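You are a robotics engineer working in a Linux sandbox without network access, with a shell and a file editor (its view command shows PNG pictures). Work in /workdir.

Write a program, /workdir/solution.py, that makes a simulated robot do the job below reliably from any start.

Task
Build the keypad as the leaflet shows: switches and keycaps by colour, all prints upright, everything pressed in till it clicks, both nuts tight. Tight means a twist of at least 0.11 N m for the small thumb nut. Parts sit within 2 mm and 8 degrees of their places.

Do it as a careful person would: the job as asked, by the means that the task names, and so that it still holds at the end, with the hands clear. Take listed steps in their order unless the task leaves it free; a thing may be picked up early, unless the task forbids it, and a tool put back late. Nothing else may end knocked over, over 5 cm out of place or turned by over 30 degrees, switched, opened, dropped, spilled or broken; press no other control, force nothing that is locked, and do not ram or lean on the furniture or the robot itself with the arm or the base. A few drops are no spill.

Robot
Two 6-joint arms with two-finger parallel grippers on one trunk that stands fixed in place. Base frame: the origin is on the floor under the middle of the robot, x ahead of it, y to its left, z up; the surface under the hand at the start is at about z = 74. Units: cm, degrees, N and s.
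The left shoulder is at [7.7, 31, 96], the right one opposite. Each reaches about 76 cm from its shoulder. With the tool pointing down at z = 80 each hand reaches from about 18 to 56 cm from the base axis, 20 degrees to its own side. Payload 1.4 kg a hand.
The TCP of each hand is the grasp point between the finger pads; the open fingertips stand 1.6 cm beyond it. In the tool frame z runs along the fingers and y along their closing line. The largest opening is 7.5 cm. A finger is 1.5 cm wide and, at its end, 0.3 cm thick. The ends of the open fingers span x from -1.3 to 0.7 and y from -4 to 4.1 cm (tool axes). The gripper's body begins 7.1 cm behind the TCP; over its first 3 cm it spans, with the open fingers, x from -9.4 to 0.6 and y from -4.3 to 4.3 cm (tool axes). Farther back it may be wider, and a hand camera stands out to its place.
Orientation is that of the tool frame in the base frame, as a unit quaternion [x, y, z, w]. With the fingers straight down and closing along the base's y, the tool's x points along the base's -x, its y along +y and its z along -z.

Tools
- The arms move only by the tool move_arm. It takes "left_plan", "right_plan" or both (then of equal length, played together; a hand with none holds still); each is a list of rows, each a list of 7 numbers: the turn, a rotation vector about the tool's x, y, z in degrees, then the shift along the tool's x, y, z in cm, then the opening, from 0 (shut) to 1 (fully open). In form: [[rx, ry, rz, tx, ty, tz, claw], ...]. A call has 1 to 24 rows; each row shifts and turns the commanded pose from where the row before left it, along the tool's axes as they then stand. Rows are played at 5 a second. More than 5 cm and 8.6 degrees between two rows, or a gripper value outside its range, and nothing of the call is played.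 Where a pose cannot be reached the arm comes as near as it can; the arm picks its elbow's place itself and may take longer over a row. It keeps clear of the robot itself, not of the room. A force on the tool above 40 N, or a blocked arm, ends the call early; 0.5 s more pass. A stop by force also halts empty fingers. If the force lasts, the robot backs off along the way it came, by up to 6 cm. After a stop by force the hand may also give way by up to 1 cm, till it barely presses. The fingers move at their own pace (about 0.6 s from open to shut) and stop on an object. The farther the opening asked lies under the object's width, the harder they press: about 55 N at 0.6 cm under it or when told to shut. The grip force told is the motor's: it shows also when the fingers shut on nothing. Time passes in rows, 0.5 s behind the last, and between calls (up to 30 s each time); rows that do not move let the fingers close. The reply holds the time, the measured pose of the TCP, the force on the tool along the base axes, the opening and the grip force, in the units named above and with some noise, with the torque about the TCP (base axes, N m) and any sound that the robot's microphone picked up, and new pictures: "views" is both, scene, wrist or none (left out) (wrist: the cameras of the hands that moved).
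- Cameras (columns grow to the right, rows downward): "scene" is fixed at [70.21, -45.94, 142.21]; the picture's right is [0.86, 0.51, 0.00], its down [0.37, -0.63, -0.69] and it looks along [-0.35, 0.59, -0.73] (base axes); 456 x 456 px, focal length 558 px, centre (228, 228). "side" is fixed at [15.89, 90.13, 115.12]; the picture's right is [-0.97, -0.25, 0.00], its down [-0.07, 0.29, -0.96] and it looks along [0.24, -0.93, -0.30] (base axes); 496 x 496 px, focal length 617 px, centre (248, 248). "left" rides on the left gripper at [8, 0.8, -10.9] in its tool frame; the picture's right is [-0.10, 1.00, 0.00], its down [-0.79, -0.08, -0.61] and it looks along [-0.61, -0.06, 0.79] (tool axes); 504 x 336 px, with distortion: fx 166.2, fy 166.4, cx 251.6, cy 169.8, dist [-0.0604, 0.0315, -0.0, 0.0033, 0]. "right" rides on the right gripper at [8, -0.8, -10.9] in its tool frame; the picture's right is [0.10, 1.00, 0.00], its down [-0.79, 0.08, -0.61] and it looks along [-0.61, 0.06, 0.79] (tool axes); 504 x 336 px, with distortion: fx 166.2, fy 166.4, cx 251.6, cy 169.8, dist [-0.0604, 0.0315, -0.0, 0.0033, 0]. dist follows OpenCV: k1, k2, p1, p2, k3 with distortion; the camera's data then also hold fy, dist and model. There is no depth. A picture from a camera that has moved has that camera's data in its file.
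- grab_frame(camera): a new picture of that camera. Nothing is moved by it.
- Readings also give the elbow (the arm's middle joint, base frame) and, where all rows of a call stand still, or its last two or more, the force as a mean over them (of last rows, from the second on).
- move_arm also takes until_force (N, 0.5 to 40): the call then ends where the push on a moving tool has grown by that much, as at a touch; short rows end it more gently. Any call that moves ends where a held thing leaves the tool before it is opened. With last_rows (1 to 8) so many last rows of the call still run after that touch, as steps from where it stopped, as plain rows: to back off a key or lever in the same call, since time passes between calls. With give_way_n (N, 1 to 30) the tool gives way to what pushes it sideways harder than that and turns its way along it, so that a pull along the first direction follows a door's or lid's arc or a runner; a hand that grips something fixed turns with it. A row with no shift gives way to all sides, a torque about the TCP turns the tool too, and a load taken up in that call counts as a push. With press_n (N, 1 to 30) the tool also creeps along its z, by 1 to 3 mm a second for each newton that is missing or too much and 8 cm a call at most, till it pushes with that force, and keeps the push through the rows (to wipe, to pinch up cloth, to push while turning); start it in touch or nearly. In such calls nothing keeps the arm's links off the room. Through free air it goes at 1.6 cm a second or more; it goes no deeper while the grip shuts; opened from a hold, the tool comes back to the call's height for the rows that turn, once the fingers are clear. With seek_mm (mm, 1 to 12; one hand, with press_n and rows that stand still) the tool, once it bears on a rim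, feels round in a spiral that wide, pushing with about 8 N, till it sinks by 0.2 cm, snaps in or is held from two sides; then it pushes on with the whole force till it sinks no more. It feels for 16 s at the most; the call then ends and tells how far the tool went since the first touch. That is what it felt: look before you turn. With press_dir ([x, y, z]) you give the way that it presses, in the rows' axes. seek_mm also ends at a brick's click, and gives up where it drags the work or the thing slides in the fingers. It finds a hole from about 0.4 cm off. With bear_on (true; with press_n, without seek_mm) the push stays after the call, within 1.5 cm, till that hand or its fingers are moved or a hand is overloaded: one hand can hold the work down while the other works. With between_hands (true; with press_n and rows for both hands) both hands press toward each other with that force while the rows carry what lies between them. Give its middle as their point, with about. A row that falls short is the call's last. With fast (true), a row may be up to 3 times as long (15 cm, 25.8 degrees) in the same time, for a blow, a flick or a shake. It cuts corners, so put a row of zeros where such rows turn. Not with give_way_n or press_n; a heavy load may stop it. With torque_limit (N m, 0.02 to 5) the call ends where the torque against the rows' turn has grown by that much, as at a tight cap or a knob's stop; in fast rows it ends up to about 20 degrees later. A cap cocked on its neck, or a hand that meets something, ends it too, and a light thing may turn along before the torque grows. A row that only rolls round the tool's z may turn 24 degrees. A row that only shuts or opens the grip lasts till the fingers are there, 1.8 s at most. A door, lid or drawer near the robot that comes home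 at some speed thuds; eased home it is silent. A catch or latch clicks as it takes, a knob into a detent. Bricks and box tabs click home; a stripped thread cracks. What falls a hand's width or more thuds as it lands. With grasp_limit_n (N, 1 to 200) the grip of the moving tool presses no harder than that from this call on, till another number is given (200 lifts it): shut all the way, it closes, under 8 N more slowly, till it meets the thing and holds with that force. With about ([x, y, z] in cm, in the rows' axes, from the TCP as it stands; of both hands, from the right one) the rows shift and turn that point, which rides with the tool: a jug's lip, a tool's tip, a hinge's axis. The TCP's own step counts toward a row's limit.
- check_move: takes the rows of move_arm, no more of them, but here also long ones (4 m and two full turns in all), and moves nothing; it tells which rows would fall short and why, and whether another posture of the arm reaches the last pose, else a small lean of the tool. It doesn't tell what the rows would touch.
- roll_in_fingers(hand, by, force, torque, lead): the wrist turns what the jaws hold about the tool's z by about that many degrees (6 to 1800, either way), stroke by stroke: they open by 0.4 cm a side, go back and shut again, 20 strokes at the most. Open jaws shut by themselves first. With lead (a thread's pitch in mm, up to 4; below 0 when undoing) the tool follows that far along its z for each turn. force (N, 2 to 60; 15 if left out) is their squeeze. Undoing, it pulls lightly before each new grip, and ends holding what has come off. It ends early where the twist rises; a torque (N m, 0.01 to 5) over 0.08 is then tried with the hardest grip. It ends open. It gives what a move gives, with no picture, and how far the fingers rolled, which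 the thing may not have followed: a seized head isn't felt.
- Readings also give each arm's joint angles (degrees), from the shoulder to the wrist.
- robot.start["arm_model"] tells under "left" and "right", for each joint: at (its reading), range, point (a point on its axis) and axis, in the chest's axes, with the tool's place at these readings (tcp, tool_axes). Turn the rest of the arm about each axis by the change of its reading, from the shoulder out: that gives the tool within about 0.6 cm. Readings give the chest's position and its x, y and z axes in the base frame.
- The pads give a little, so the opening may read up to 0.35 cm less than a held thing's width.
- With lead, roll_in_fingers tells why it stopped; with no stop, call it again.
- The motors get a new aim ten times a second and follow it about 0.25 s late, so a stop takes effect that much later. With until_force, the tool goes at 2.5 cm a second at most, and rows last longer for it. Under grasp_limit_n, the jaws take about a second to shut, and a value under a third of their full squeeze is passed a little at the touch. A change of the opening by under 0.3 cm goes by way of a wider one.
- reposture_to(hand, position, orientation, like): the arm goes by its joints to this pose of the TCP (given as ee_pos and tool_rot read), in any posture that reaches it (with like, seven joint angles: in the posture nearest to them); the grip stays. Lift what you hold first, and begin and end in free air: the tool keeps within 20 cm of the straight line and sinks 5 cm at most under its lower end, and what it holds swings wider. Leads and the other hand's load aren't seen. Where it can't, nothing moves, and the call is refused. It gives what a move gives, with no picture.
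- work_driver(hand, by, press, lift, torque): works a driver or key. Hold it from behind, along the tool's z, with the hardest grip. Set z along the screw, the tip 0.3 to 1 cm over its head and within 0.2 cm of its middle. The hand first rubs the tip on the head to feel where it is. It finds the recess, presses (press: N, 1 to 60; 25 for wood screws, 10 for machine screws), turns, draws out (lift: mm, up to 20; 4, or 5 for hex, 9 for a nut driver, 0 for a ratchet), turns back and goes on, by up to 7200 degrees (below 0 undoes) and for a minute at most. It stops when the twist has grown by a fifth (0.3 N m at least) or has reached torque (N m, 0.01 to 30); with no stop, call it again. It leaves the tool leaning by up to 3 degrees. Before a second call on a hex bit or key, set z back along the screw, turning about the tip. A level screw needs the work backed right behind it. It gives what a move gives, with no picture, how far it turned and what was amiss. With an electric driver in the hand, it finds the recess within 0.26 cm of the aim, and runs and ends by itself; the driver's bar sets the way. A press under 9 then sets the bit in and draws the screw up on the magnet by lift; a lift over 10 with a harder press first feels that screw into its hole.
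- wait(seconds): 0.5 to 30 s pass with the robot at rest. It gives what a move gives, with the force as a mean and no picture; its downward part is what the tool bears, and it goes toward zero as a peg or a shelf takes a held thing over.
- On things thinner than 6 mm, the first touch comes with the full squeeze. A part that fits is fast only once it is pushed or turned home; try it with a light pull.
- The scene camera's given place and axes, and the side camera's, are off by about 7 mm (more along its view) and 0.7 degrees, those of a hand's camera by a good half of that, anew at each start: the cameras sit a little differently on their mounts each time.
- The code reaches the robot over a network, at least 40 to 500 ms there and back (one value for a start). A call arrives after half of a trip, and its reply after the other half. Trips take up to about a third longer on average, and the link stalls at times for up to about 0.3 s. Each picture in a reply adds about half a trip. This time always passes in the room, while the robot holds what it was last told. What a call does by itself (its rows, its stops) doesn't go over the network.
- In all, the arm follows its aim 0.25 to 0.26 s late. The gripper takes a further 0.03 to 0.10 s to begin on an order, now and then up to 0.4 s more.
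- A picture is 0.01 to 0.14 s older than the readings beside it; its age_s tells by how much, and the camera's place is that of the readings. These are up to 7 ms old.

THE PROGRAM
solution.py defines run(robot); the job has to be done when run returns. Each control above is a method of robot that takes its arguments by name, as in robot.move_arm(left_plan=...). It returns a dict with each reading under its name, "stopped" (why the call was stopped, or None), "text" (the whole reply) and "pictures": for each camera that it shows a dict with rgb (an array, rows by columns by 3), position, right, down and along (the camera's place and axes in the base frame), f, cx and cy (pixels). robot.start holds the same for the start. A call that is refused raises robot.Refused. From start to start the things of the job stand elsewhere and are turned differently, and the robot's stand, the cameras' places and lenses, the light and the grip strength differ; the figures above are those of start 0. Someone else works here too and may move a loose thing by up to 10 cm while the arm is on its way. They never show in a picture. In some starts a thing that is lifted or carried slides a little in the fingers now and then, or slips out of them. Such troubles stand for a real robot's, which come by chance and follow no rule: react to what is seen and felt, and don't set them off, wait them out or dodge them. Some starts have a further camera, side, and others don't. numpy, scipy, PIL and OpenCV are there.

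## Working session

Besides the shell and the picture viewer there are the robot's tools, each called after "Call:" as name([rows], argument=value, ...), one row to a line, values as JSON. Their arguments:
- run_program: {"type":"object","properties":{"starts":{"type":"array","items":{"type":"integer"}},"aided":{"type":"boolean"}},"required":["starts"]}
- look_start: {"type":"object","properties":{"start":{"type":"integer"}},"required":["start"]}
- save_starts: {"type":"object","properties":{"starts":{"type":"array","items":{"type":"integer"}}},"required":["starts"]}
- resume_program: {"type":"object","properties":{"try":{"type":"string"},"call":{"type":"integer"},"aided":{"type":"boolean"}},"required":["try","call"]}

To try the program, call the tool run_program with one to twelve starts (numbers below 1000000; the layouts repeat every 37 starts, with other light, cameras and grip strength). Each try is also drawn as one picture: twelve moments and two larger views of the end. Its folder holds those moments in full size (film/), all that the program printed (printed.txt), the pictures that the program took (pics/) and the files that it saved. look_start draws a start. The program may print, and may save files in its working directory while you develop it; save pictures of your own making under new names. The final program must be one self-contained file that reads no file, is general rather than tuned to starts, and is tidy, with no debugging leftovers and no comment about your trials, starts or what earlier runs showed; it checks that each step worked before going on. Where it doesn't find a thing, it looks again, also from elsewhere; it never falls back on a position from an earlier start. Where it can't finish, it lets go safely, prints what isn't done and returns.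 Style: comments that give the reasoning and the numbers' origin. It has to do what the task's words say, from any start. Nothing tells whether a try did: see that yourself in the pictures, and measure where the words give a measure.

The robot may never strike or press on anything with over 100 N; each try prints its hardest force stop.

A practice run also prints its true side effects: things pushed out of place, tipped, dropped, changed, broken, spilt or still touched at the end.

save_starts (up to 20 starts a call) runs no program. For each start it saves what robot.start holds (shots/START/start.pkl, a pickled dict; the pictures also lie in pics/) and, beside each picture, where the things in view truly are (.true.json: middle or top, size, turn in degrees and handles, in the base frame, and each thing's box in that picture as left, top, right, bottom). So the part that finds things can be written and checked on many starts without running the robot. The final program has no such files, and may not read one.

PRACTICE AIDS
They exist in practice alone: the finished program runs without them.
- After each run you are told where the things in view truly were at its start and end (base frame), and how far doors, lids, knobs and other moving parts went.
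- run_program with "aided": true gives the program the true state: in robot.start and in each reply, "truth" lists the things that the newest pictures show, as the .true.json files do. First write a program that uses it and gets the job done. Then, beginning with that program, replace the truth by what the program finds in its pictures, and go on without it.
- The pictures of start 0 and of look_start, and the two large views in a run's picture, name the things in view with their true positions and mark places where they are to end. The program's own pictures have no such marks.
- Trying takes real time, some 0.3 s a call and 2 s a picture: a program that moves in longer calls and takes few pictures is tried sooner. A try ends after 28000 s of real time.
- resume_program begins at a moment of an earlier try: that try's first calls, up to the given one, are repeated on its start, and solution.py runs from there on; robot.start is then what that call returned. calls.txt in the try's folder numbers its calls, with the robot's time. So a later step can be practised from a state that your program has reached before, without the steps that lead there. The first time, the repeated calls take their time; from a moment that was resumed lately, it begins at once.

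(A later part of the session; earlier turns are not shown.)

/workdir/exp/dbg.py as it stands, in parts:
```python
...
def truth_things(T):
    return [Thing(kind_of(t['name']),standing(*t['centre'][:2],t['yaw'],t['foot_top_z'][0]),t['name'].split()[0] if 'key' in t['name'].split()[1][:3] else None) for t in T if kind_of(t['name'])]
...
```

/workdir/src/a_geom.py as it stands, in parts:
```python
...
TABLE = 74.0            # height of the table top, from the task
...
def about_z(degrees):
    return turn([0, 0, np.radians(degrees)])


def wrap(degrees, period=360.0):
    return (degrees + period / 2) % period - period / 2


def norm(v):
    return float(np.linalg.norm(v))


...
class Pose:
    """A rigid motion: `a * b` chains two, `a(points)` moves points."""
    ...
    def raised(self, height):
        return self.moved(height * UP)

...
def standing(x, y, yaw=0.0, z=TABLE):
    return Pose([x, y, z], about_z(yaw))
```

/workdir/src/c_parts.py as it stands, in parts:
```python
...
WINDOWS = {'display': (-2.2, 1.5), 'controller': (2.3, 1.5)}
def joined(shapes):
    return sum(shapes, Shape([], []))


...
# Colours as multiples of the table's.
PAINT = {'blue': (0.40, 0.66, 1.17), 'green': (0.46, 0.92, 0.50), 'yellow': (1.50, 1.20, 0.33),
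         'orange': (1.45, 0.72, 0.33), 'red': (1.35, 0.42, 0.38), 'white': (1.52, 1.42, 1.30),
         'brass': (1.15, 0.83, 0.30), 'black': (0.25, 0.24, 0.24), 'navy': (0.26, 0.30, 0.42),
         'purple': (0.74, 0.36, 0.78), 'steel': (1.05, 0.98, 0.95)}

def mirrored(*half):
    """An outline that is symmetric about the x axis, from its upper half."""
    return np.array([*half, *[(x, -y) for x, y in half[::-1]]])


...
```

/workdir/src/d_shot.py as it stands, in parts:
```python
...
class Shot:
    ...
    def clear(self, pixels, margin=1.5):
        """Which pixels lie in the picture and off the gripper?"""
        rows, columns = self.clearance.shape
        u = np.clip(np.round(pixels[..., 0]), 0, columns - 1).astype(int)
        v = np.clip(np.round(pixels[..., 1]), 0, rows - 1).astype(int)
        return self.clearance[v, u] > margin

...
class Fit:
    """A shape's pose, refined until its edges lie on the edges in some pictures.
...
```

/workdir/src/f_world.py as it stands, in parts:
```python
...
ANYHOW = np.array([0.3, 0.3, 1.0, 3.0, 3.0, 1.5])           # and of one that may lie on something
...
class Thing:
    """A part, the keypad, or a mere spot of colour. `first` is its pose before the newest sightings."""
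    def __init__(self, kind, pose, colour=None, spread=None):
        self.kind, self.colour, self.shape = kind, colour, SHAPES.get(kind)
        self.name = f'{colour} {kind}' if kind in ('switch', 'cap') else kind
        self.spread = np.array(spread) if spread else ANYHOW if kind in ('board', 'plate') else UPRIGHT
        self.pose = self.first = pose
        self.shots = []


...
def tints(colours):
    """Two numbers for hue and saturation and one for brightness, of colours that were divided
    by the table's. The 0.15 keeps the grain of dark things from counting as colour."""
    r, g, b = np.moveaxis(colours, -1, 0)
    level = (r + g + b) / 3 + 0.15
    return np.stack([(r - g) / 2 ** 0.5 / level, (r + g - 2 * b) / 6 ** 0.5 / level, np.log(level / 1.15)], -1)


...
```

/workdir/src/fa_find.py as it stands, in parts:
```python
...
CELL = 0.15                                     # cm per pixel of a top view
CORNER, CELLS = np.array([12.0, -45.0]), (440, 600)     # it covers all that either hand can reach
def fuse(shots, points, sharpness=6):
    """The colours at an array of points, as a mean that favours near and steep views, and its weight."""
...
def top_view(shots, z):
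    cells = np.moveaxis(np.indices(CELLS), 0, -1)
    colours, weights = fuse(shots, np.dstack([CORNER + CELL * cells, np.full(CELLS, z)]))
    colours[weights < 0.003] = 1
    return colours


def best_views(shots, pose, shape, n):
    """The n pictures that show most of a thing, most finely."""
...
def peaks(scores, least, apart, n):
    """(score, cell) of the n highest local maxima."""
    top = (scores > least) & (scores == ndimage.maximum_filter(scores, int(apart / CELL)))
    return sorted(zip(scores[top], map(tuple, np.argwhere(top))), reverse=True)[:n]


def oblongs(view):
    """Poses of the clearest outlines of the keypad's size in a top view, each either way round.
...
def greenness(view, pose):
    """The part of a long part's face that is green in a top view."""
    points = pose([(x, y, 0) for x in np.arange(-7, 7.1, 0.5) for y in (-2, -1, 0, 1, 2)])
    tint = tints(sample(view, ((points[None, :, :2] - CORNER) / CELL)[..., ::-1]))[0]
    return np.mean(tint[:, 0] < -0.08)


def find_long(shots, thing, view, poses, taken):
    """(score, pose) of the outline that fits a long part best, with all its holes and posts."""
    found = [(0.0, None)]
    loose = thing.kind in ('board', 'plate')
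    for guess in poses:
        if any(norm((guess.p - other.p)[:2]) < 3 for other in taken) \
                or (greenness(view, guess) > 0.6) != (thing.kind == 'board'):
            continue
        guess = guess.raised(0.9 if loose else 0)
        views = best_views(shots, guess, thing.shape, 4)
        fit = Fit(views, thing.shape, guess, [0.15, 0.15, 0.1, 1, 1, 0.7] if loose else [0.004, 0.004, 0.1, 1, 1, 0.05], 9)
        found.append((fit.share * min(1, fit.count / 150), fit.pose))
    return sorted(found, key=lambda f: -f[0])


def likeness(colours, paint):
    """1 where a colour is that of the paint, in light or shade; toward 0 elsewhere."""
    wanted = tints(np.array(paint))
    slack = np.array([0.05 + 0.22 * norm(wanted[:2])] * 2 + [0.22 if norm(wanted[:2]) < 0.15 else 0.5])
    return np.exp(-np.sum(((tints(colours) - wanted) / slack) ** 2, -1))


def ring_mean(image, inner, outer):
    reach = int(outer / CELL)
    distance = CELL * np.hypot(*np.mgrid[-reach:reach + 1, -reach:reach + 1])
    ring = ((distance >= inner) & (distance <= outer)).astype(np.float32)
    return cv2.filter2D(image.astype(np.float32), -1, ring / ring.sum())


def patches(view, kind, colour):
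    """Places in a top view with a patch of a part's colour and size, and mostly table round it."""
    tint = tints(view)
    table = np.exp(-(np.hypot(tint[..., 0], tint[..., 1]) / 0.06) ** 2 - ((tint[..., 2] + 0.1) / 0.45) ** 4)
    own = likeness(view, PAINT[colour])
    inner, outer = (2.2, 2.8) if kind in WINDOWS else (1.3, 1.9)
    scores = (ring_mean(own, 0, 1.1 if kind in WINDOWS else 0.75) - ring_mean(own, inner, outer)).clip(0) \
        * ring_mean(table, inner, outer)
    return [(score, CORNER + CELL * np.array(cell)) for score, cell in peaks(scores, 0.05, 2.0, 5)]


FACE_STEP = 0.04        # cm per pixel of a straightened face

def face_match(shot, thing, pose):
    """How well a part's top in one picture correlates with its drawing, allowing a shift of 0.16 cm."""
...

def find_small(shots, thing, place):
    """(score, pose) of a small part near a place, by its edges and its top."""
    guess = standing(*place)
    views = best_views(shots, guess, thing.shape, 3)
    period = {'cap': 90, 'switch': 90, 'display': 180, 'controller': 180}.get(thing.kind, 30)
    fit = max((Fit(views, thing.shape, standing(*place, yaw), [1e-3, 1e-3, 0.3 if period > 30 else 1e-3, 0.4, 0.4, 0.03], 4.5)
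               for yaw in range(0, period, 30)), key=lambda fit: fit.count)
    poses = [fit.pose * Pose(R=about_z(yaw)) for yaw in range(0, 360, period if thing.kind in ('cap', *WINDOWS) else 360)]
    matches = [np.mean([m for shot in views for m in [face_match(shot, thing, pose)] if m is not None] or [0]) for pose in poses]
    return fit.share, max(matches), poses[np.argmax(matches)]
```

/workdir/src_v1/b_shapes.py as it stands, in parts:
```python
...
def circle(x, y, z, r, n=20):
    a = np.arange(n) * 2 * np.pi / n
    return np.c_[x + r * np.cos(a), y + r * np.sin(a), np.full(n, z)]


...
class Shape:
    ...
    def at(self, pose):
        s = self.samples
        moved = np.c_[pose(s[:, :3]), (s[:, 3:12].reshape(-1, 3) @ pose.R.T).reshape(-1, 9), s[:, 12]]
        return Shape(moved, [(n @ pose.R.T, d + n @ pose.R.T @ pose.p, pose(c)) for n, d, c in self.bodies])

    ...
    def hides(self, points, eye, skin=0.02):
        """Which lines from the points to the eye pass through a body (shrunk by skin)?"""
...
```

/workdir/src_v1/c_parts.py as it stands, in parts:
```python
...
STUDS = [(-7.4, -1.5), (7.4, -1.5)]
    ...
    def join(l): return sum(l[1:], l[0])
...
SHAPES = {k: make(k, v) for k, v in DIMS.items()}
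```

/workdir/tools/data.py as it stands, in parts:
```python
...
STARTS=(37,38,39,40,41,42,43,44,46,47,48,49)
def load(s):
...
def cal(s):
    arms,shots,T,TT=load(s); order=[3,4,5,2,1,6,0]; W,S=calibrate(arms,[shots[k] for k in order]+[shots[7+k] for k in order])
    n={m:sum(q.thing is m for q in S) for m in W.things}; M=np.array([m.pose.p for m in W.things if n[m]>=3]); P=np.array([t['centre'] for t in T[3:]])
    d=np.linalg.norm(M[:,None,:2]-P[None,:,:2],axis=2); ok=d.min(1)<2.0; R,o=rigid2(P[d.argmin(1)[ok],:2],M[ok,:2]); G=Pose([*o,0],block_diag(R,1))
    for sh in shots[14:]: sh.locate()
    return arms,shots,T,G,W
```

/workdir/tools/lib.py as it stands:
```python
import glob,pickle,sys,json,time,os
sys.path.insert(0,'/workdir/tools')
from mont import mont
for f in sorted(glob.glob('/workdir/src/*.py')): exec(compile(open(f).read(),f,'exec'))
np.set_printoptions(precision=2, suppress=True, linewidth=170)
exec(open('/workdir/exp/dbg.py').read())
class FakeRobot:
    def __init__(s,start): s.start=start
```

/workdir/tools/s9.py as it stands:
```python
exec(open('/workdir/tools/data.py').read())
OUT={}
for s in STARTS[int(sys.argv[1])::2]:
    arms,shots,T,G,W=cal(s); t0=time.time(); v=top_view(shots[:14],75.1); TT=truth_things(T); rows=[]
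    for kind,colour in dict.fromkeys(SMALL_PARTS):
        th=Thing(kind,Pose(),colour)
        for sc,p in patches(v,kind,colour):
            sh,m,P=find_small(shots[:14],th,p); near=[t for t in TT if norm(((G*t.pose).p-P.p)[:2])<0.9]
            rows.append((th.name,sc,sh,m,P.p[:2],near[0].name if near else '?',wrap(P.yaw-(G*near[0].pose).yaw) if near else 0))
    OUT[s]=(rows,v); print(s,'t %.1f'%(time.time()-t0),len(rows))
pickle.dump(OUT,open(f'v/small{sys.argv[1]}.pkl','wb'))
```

```bash
cd /workdir; python - <<'EOF'
p='/workdir/src/c_parts.py'; s=open(p).read()
a=s.index("PAINT = {"); b=s.index("def mirrored")
s=s[:a]+'''PAINT = {'blue': (0.45, 0.61, 0.95), 'green': (0.52, 0.84, 0.53), 'yellow': (1.36, 1.09, 0.42),
         'orange': (1.29, 0.73, 0.41), 'red': (1.12, 0.47, 0.44), 'white': (1.44, 1.33, 1.25),
         'brass': (1.07, 0.83, 0.42), 'black': (0.26, 0.24, 0.25), 'navy': (0.33, 0.33, 0.38),
         'purple': (0.61, 0.39, 0.66), 'steel': (1.05, 0.98, 0.95)}


'''+s[b:]
open(p,'w').write(s)
p='/workdir/src/fa_find.py'; s=open(p).read()
a=s.index("def likeness"); b=s.index("def ring_mean")
s=s[:a]+'''def likeness(tint, colour):
    """1 where a tint is that of a paint; toward 0 elsewhere. Gloss and shade change the
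    saturation and the brightness much, the hue little."""
    wanted = tints(np.array(PAINT[colour]))
    strength, off = norm(wanted[:2]), tint - wanted
    along, across = (off[..., :2] @ about_z(np.degrees(np.arctan2(*wanted[1::-1])))[:2, :2]).T
    dark = wanted[2] < -0.7
    return np.exp(-(along.T / (0.04 + 0.06 * dark + 0.35 * strength)) ** 2 - (across.T / (0.035 + 0.06 * dark + 0.08 * strength)) ** 2
                  - (off[..., 2] / (0.22 if colour == 'white' else 0.4)) ** 2)


'''+s[b:]
a=s.index("def patches"); b=s.index("FACE_STEP =")
s=s[:a]+'''def patches(tint, kind, colour):
    """Places in a top view with a patch of a part's colour and size, and mostly table round it."""
    table = np.exp(-(np.hypot(tint[..., 0], tint[..., 1]) / 0.06) ** 2 - ((tint[..., 2] + 0.1) / 0.45) ** 4)
    own = likeness(tint, colour)
    size, inner, outer = (1.1, 2.2, 2.8) if kind in WINDOWS else (0.8, 1.3, 1.9)
    scores = (ring_mean(own, 0, size) - ring_mean(own, inner, outer)).clip(0) * ring_mean(table, inner, outer)
    return [(score, CORNER + CELL * np.array(cell)) for score, cell in peaks(scores, 0.06, 2.0, 6)]


'''+s[b:]
open(p,'w').write(s)
EOF
sed -i 's/for sc,p in patches(v,kind,colour)/for sc,p in patches(tints(v),kind,colour)/' tools/s9.py; export OMP_NUM_THREADS=1 OPENBLAS_NUM_THREADS=1; (python tools/s9.py 0 & python tools/s9.py 1; wait) | tr '\n' ';'; python - <<'EOF'
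import pickle,numpy as np
O={**pickle.load(open('/workdir/v/small0.pkl','rb')),**pickle.load(open('/workdir/v/small1.pkl','rb'))}
for n in dict.fromkeys(r[0] for r in O[37][0]):
    print(); print(n,end=': ')
    for s in sorted(O):
        c=sorted([r for r in O[s][0] if r[0]==n],key=lambda r:-r[2]*max(r[3],0)); k=2 if n in('nut','knob') else 1
        print('/'.join(f"{'' if r[5]==n else '?' if r[5]=='?' else '!'}{100*r[2]*max(0,r[3]):.0f}" for r in c[:k+1]),end=f"({100*min([r[1] for r in c[:k]] or [0]):.0f}) ")
EOF
```

```text
38 t 3.1 79;40 t 3.3 85;42 t 3.3 91;44 t 3.2 85;47 t 3.1 83;49 t 3.0 85;37 t 3.5 87;39 t 3.1 85;41 t 3.1 85;43 t 3.2 83;46 t 3.0 77;48 t 3.0 85;
nut: 89/83/!40(51) 77/66/!46(63) 71/67/!54(56) 53/!50/41(42) 94/74/!49(71) 77/69/!60(62) 83/66/!50(60) !51/!47/34(16) 83/82/!49(65) 79/!74/!56(52) 84/84/!56(64) 85/81/!60(67) 
display: 77/?27(51) 64/?17(44) 81/?16(60) 40/?18(39) 81/?27(55) 58/?28(46) ?41/?24(19) 73/?16(48) 75/?28(49) 37/?30(31) 72/?20(54) 72/?17(40) 
controller: 67(57) 50(54) 63(51) 64(56) 1(12) 47(47) 54(52) 57(44) 57(39) 59(41) 57(47) 66(34) 
blue switch: 73/?16(73) 40/!7(62) 72/?28(73) 68/?2(66) 66/?8(67) 67/?15(67) 68/?14(63) 71/?13(68) 66/!7(61) 46/?8(52) 65/?11(74) 60/?17(67) 
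green switch: 60/?21(70) 54/?22(66) 68/?23(58) 74/?12(74) 62/?38(71) 56/?17(59) 68/?11(64) 61/?33(61) 62/?15(53) 57/?26(61) 60/?28(57) 74/?24(69) 
yellow switch: 64/!33(58) 58/!33(63) 64/!55(65) 52/!36(47) 57/!33(38) 61/!36(59) 61/!44(56) 51/!36(55) 64/!38(51) 67/!39(54) 56/!35(48) 66/!35(61) 
orange switch: 72/?35(63) 70/?32(58) 68/?27(61) 65/?28(60) 65/?19(65) 59/?15(62) 70/?36(60) 66/?27(59) 68/?23(61) 60/?37(49) 70/?29(62) 68/?34(62) 
red switch: ?50/?11(70) ?58/?13(75) ?76/?15(76) ?61/?11(68) ?61/?25(63) ?28/?15(51) ?72/?16(61) ?66/?16(62) ?55/?8(50) ?65/?18(60) ?70/?16(64) ?66/?20(68) 
white switch: ?54/?31(39) ?26/?12(77) ?68/?30(57) ?50/?23(29) ?51/?25(47) ?48/?21(45) ?60/?20(61) ?41/?22(48) ?59/?18(47) ?52/?27(40) ?54/?23(48) ?47/?27(58) 
blue cap: 96/?9(38) 77/!0(26) 92/?21(40) 87/?10(55) 94/?16(42) 89/?16(35) 96/?7(41) 90/?10(50) 93/?9(34) 93/?9(45) 95/?16(55) 93/?25(56) 
green cap: 93/?13(62) 88/?10(57) 89/?9(54) 83/?16(61) 83/?21(66) 94/?20(44) 89/?19(59) ?14/?8(15) 91/?33(49) 87/?24(33) 98/?8(45) 86/?11(63) 
yellow cap: 81/!32(60) !30/!30(21) 81/!42(66) !41/!31(47) 91/!35(62) 82/!48(43) 79/!33(72) 94/!50(43) 85/!41(44) 84/!48(48) 85/!49(66) 87/!42(59) 
orange cap: ?95/!39(52) ?97/!44(66) ?88/!39(60) ?57/!41(60) ?96/!35(57) ?88/!38(38) ?87/!33(59) ?92/!33(49) ?93/!40(52) ?84/!37(46) ?94/!33(60) ?86/!34(68) 
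red cap: ?96/?8(52) ?88/?37(59) ?89/?17(49) ?90/?14(48) ?98/?14(48) ?63/?37(50) ?96/?19(55) ?25/?15(19) ?10/?0(15) ?97/?15(44) ?92/?18(39) ?98/?19(51) 
white cap: ?58/?35(74) ?61/?40(77) ?71/?36(76) ?72/?55(79) ?74/?41(69) ?44/?36(76) ?47/?40(77) ?65/?26(69) ?62/?41(37) ?60/?45(59) ?50/?45(61) ?59/?53(74) 
knob: 76/71/!22(45) 59/54/?22(54) 70/35/?34(52) 72/60/?8(62) 66/62/?28(32) 64/28/?15(39) 76/73/?10(47) 74/72/?28(37) 72/70/!31(34) 74/47/!22(25) 76/71/?30(63) 76/73/!21(57) 
```

```bash
cd /workdir; python - <<'EOF'
p='/workdir/src/fa_find.py'; s=open(p).read()
a=s.index("def find_long"); b=s.index("def likeness")
s=s[:a]+'''def stud_glint(shots, pose):
    """How much brighter than the dark floor the base's two studs are in the pictures."""
    points = pose([[(x + dx, y, z) for z in (2.0, 2.4, 2.8, 3.1)] for x, y in STUDS for dx in (-0.1, 0.1, -0.8 * np.sign(x))])
    level = np.log(fuse(shots, points, 2)[0].sum(2) + 0.1).mean(1).reshape(2, 3)
    return float(np.mean(level[:, :2].max(1) - level[:, 2]))


def find_long(shots, thing, taken):
    """The pose of the base, the board or the plate (None if it does not show).
    The top view is sharp at one height only, so the heights of a rest and of the table are tried."""
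    loose = thing.spread is ANYHOW
    best = (0.5, None)
    for z in (TABLE + 1.5, TABLE + 0.5):
        view = top_view(shots, z)
        for guess in oblongs(view):
            if any(norm((guess.p - other.p)[:2]) < 3 for other in taken) \\
                    or (greenness(view, guess) > 0.7) != (thing.kind == 'board'):
                continue
            guess = guess.raised((z - TABLE - 0.4) * loose)
            views = best_views(shots, guess, thing.shape, 4)
            fit = Fit(views, thing.shape, guess, [0.15, 0.15, 0.1, 1, 1, 0.7] if loose else [0.004, 0.004, 0.1, 1, 1, 0.05], 9)
            fit = Fit(views, thing.shape, fit.pose, [0.1, 0.1, 0.1, 1, 1, 0.5] if loose else [0.004, 0.004, 0.1, 1, 1, 0.05], 4.5)
            if fit.pose.tilt < 30 and -0.5 < fit.pose.p[2] - TABLE < (2.5 if loose else 0.5) and fit.count > 40:
                score = fit.share + (0.5 * np.clip(stud_glint(views, fit.pose), -0.3, 0.3) if thing.kind == 'base' else 0)
                DBG.append((thing.kind, z, round(score, 2), round(fit.share, 2), fit.pose))
                best = max(best, (score, fit.pose), key=lambda found: found[0])
        if best[0] > 0.65:
            break
    return best[1]


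'''+s[b:]
a=s.index("def find_small")
s=s[:a]+'''# Edge share times face match that a part of each kind reaches as a rule.
USUAL = {'nut': 0.85, 'display': 0.72, 'controller': 0.57, 'switch': 0.65, 'cap': 0.88, 'knob': 0.7}
SYMMETRY = {'cap': 90, 'switch': 90, 'display': 180, 'controller': 180, 'nut': 0, 'knob': 0}     # of the outline


def identify(shots, place):
    """(score, thing): the small part that best explains the pictures at a place. 1 is a usual score."""
    views = best_views(shots, standing(*place), SHAPES['cap'], 3)
    ring = np.array([circle(*place, TABLE + 1.1, r) for r in (0.45, 0.6)])
    tint = tints(np.median(fuse(views, ring)[0].reshape(-1, 3), 0))
    fitting = {colour: likeness(tint, colour) for _, colour in SMALL_PARTS}
    best = (0.0, None)
    for kind, colour in dict.fromkeys(SMALL_PARTS):
        if fitting[colour] < 0.15 * max(fitting.values()):
            continue
        thing, period = Thing(kind, Pose(), colour), SYMMETRY[kind]
        fit = max((Fit(views, thing.shape, standing(*place, yaw), [1e-3, 1e-3, 0.3 if period else 1e-3, 0.4, 0.4, 0.03], 4.5)
                   for yaw in range(0, period or 1, 30)), key=lambda fit: fit.count)
        thing.pose = standing(*fit.pose.p[:2], fit.pose.yaw)
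        match = max(np.mean([m for shot in views for m in [face_match(shot, thing, pose)] if m is not None] or [0])
                    for pose in thing.turns())
        score = fit.share * match / USUAL[kind] / (0.8 if colour == 'white' else 1) \\
            * (fitting[colour] / max(fitting.values())) ** 0.2
        best = max(best, (score, thing), key=lambda found: found[0])
    return best


def find_small(shots, wanted, known):
    """(score, thing) for all that looks like one of the wanted (kind, colour), best first."""
    tint = tints(top_view(shots, TABLE + 1.1))
    candidates = sorted((patch for kind, colour in dict.fromkeys(wanted) for patch in patches(tint, kind, colour)),
                        key=lambda patch: -patch[0])
    taken, found = [thing.pose.p[:2] for thing in known if thing.kind in SYMMETRY], []
    covered = joined(thing.shape.at(thing.pose) for thing in known if thing.kind not in SYMMETRY)
    for _, place in candidates:
        if all(norm(place - other) > 1.2 for other in taken) \\
                and not covered.hides(np.array([[*place, TABLE]]), np.array([*place, TABLE + 20]))[0]:
            taken.append(place)
            found.append(identify(shots, place))
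    return sorted((f for f in found if f[1] and (f[1].kind, f[1].colour) in wanted), key=lambda f: -f[0])
DBG = []
'''
open(p,'w').write(s)
p='/workdir/src/f_world.py'; s=open(p).read()
s=s.replace('''        self.shots = []
''','''        self.votes = np.zeros(len(self.turns()))

    def turns(self):
        """The poses that differ from its own by the print alone."""
        step = {'cap': 90, 'display': 180, 'controller': 180}.get(self.kind, 360)
        return [self.pose * Pose(R=about_z(yaw)) for yaw in range(0, 360, step)]
''')
open(p,'w').write(s)
EOF
cat > tools/s10.py <<'EOF'
exec(open('/workdir/tools/data.py').read())
for s in STARTS[int(sys.argv[1])::2]:
    arms,shots,T,G,W=cal(s); t0=time.time(); TT=truth_things(T); known=[]; out=f'{s} '
    for k in(2,1,0):
        th=Thing(TT[k].kind,Pose()); DBG.clear(); th.pose=find_long(shots[:14],th,[t.pose for t in known]); P=G*TT[k].pose; known.append(th)
        d=sorted(DBG,key=lambda d:-d[2]); out+=f"{th.kind} {norm((th.pose.p-P.p)[:2]):.2f} {wrap(th.pose.yaw-P.yaw):.0f} {[float(x[2]) for x in d[:3]]}; "
    t1=time.time(); F=find_small(shots[:14],SMALL_PARTS,known); left=list(SMALL_PARTS); rest=[]; low=[]
    for sc,th in F:
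        near=[t for t in TT if norm(((G*t.pose).p-th.pose.p)[:2])<0.9]; tag='' if near and near[0].name==th.name else '?' if not near else '!'+near[0].name
        if (th.kind,th.colour) in left:
            left.remove((th.kind,th.colour))
            if sc<0.8 or tag[:1]=='!': low.append(f'{th.name}{tag} {sc:.2f}')
        elif sc>0.4: rest.append(f'{th.name}{tag} {sc:.2f} {th.pose.p[:2].round()}')
    print(out,'t %.1f %.1f'%(t1-t0,time.time()-t1),'\n   low',low,'missing',left,'\n   rest',rest)
EOF
export OMP_NUM_THREADS=1 OPENBLAS_NUM_THREADS=1; (python tools/s10.py 0 > v/o0 & python tools/s10.py 1 > v/o1; wait); cat v/o0 v/o1
```

```text
37 plate 0.22 0 [0.78, 0.58, 0.55]; board 0.32 -0 [0.77, 0.44]; base 0.07 -0 [0.81, 0.64, 0.5];  t 3.5 2.9 
   low ['red switch? 0.77'] missing [] 
   rest []
39 plate 0.20 0 [0.96, 0.42, 0.41]; board 0.24 0 [0.82, 0.51]; base 0.06 0 [0.9, 0.61, 0.52];  t 3.3 2.9 
   low ['nut 0.77', 'knob 0.50'] missing [] 
   rest ['blue switch? 0.43 [ 24. -34.]']
41 plate 0.37 -0 [0.78, 0.49, 0.41]; board 0.02 -0 [0.7, 0.48]; base 0.05 -0 [0.95, 0.67, 0.67];  t 3.4 3.0 
   low [] missing [('controller', 'purple')] 
   rest ['green switch? 0.59 [ 26. -42.]']
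43 plate 0.20 -1 [0.71, 0.44, 0.42]; board 0.14 0 [0.68, 0.44]; base 0.12 0 [0.98, 0.68, 0.51];  t 3.5 2.7 
   low ['nut 0.77', 'display? 0.67', 'white cap? 0.64'] missing [] 
   rest ['display? 0.60 [ 43. -32.]', 'display? 0.53 [ 42. -35.]']
46 plate 0.25 1 [0.74, 0.48, 0.46]; board 0.25 0 [0.75, 0.5]; base 0.19 0 [0.92, 0.63, 0.54];  t 3.4 2.9 
   low ['red switch? 0.77'] missing [('cap', 'red')] 
   rest ['yellow switch? 0.46 [ 59. -46.]']
48 plate 0.20 -0 [0.91, 0.41, 0.4]; board 0.08 -0 [0.77, 0.43]; base 0.17 0 [0.87, 0.59, 0.51];  t 3.6 3.1 
   low ['display 0.78', 'white cap? 0.72'] missing [] 
   rest ['display 0.77 [53.  2.]', 'green switch? 0.42 [ 30. -37.]']
38 plate 0.12 0 [0.8, 0.4, 0.4]; board 0.08 1 [0.71, 0.44]; base 0.02 0 [0.87, 0.63, 0.49];  t 3.7 2.6 
   low ['nut 0.78', 'knob 0.76', 'blue switch 0.61', 'yellow cap? 0.02'] missing [('switch', 'white')] 
   rest ['white cap? 0.57 [53.  9.]', 'red cap? 0.42 [ 49. -36.]']
40 plate 0.17 0 [0.91, 0.43, 0.41]; board 0.16 0 [0.8, 0.49]; base 0.14 0 [0.89, 0.63, 0.56];  t 3.5 2.9 
   low ['yellow switch 0.78', 'orange cap? 0.65', 'nut 0.60', 'display 0.55', 'nut 0.48', 'yellow cap? 0.20'] missing [] 
   rest []
42 plate 0.43 -0 [0.56, 0.54, 0.49]; board 0.14 -0 [0.85, 0.45]; base 0.10 -1 [0.98, 0.6, 0.58];  t 4.8 2.7 
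   low ['red cap? 0.72', 'white cap? 0.61', 'red switch? 0.44', 'knob 0.37'] missing [] 
   rest ['red cap? 0.42 [40. 39.]', 'display? 0.41 [ 62. -36.]']
44 plate 0.17 -0 [0.79, 0.51, 0.47]; board 0.19 0 [0.82, 0.55]; base 0.22 1 [0.72, 0.5, 0.44];  t 3.2 3.1 
   low ['yellow switch 0.75', 'white switch? 0.54', 'nut 0.40', 'red cap? 0.28'] missing [('nut', 'brass'), ('cap', 'green')] 
   rest ['green switch? 0.51 [ 30. -37.]']
47 plate 0.22 -0 [0.75, 0.53, 0.47]; board 0.29 -0 [0.66, 0.43]; base 0.07 -0 [0.95, 0.66, 0.61];  t 3.3 2.9 
   low ['blue switch 0.69', 'knob 0.67', 'display 0.51', 'nut 0.28'] missing [] 
   rest ['display? 0.42 [ 58. -41.]']
49 plate 0.24 0 [0.93, 0.52, 0.5]; board 0.21 -0 [0.7, 0.4]; base 0.11 -0 [1.0, 0.62, 0.51];  t 3.5 2.8 
   low [] missing [] 
   rest ['display 0.81 [57.  5.]']
```

```bash
cd /workdir; ls; wc -l src/*.py exp/*.py tools/*.py; cat build.sh
```

```text
__pycache__
build.sh
exp
pics
runs
shots
solution.py
src
src_v1
start0
tools
v
    91 src/a_geom.py
    85 src/b_shapes.py
    93 src/c_parts.py
   151 src/d_shot.py
   213 src/e_arm.py
   193 src/f_world.py
   196 src/fa_find.py
    65 src/g_plan.py
    50 exp/base.py
    34 exp/d1.py
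    16 exp/dbg.py
    19 exp/e1.py
    28 exp/e2.py
    28 exp/e3.py
    23 exp/kin.py
    80 exp/p0.py
    20 exp/p1.py
    18 exp/p2.py
    18 exp/p3.py
    36 exp/p4.py
    19 exp/p5.py
    19 exp/p6.py
    71 exp/p7.py
    17 exp/p7a.py
    81 exp/p8.py
    32 exp/p9.py
    14 tools/an14.py
    14 tools/an14b.py
    16 tools/an14c.py
     8 tools/an15.py
    12 tools/ba0.py
    15 tools/ba1.py
    19 tools/c1.py
    10 tools/c2.py
    16 tools/c3.py
    48 tools/c4.py
    22 tools/c5.py
    13 tools/c6.py
     8 tools/c7.py
    21 tools/c8.py
    12 tools/c9.py
    19 tools/cal1.py
    56 tools/common.py
    20 tools/data.py
    65 tools/dims.py
    32 tools/err.py
    43 tools/fing.py
    14 tools/lagplot.py
     8 tools/lib.py
    22 tools/mont.py
    19 tools/reach.py
     8 tools/s1.py
    14 tools/s10.py
    12 tools/s2.py
     6 tools/s3.py
     5 tools/s4.py
    14 tools/s5.py
    15 tools/s6.py
    20 tools/s7.py
     6 tools/s8.py
    11 tools/s9.py
     6 tools/t1.py
    12 tools/t2.py
    14 tools/t3.py
    16 tools/tab.py
  2401 total
#!/bin/bash
cd /workdir; cat src/*.py exp/dbg.py "$@" > solution.py; python -m py_compile solution.py
```

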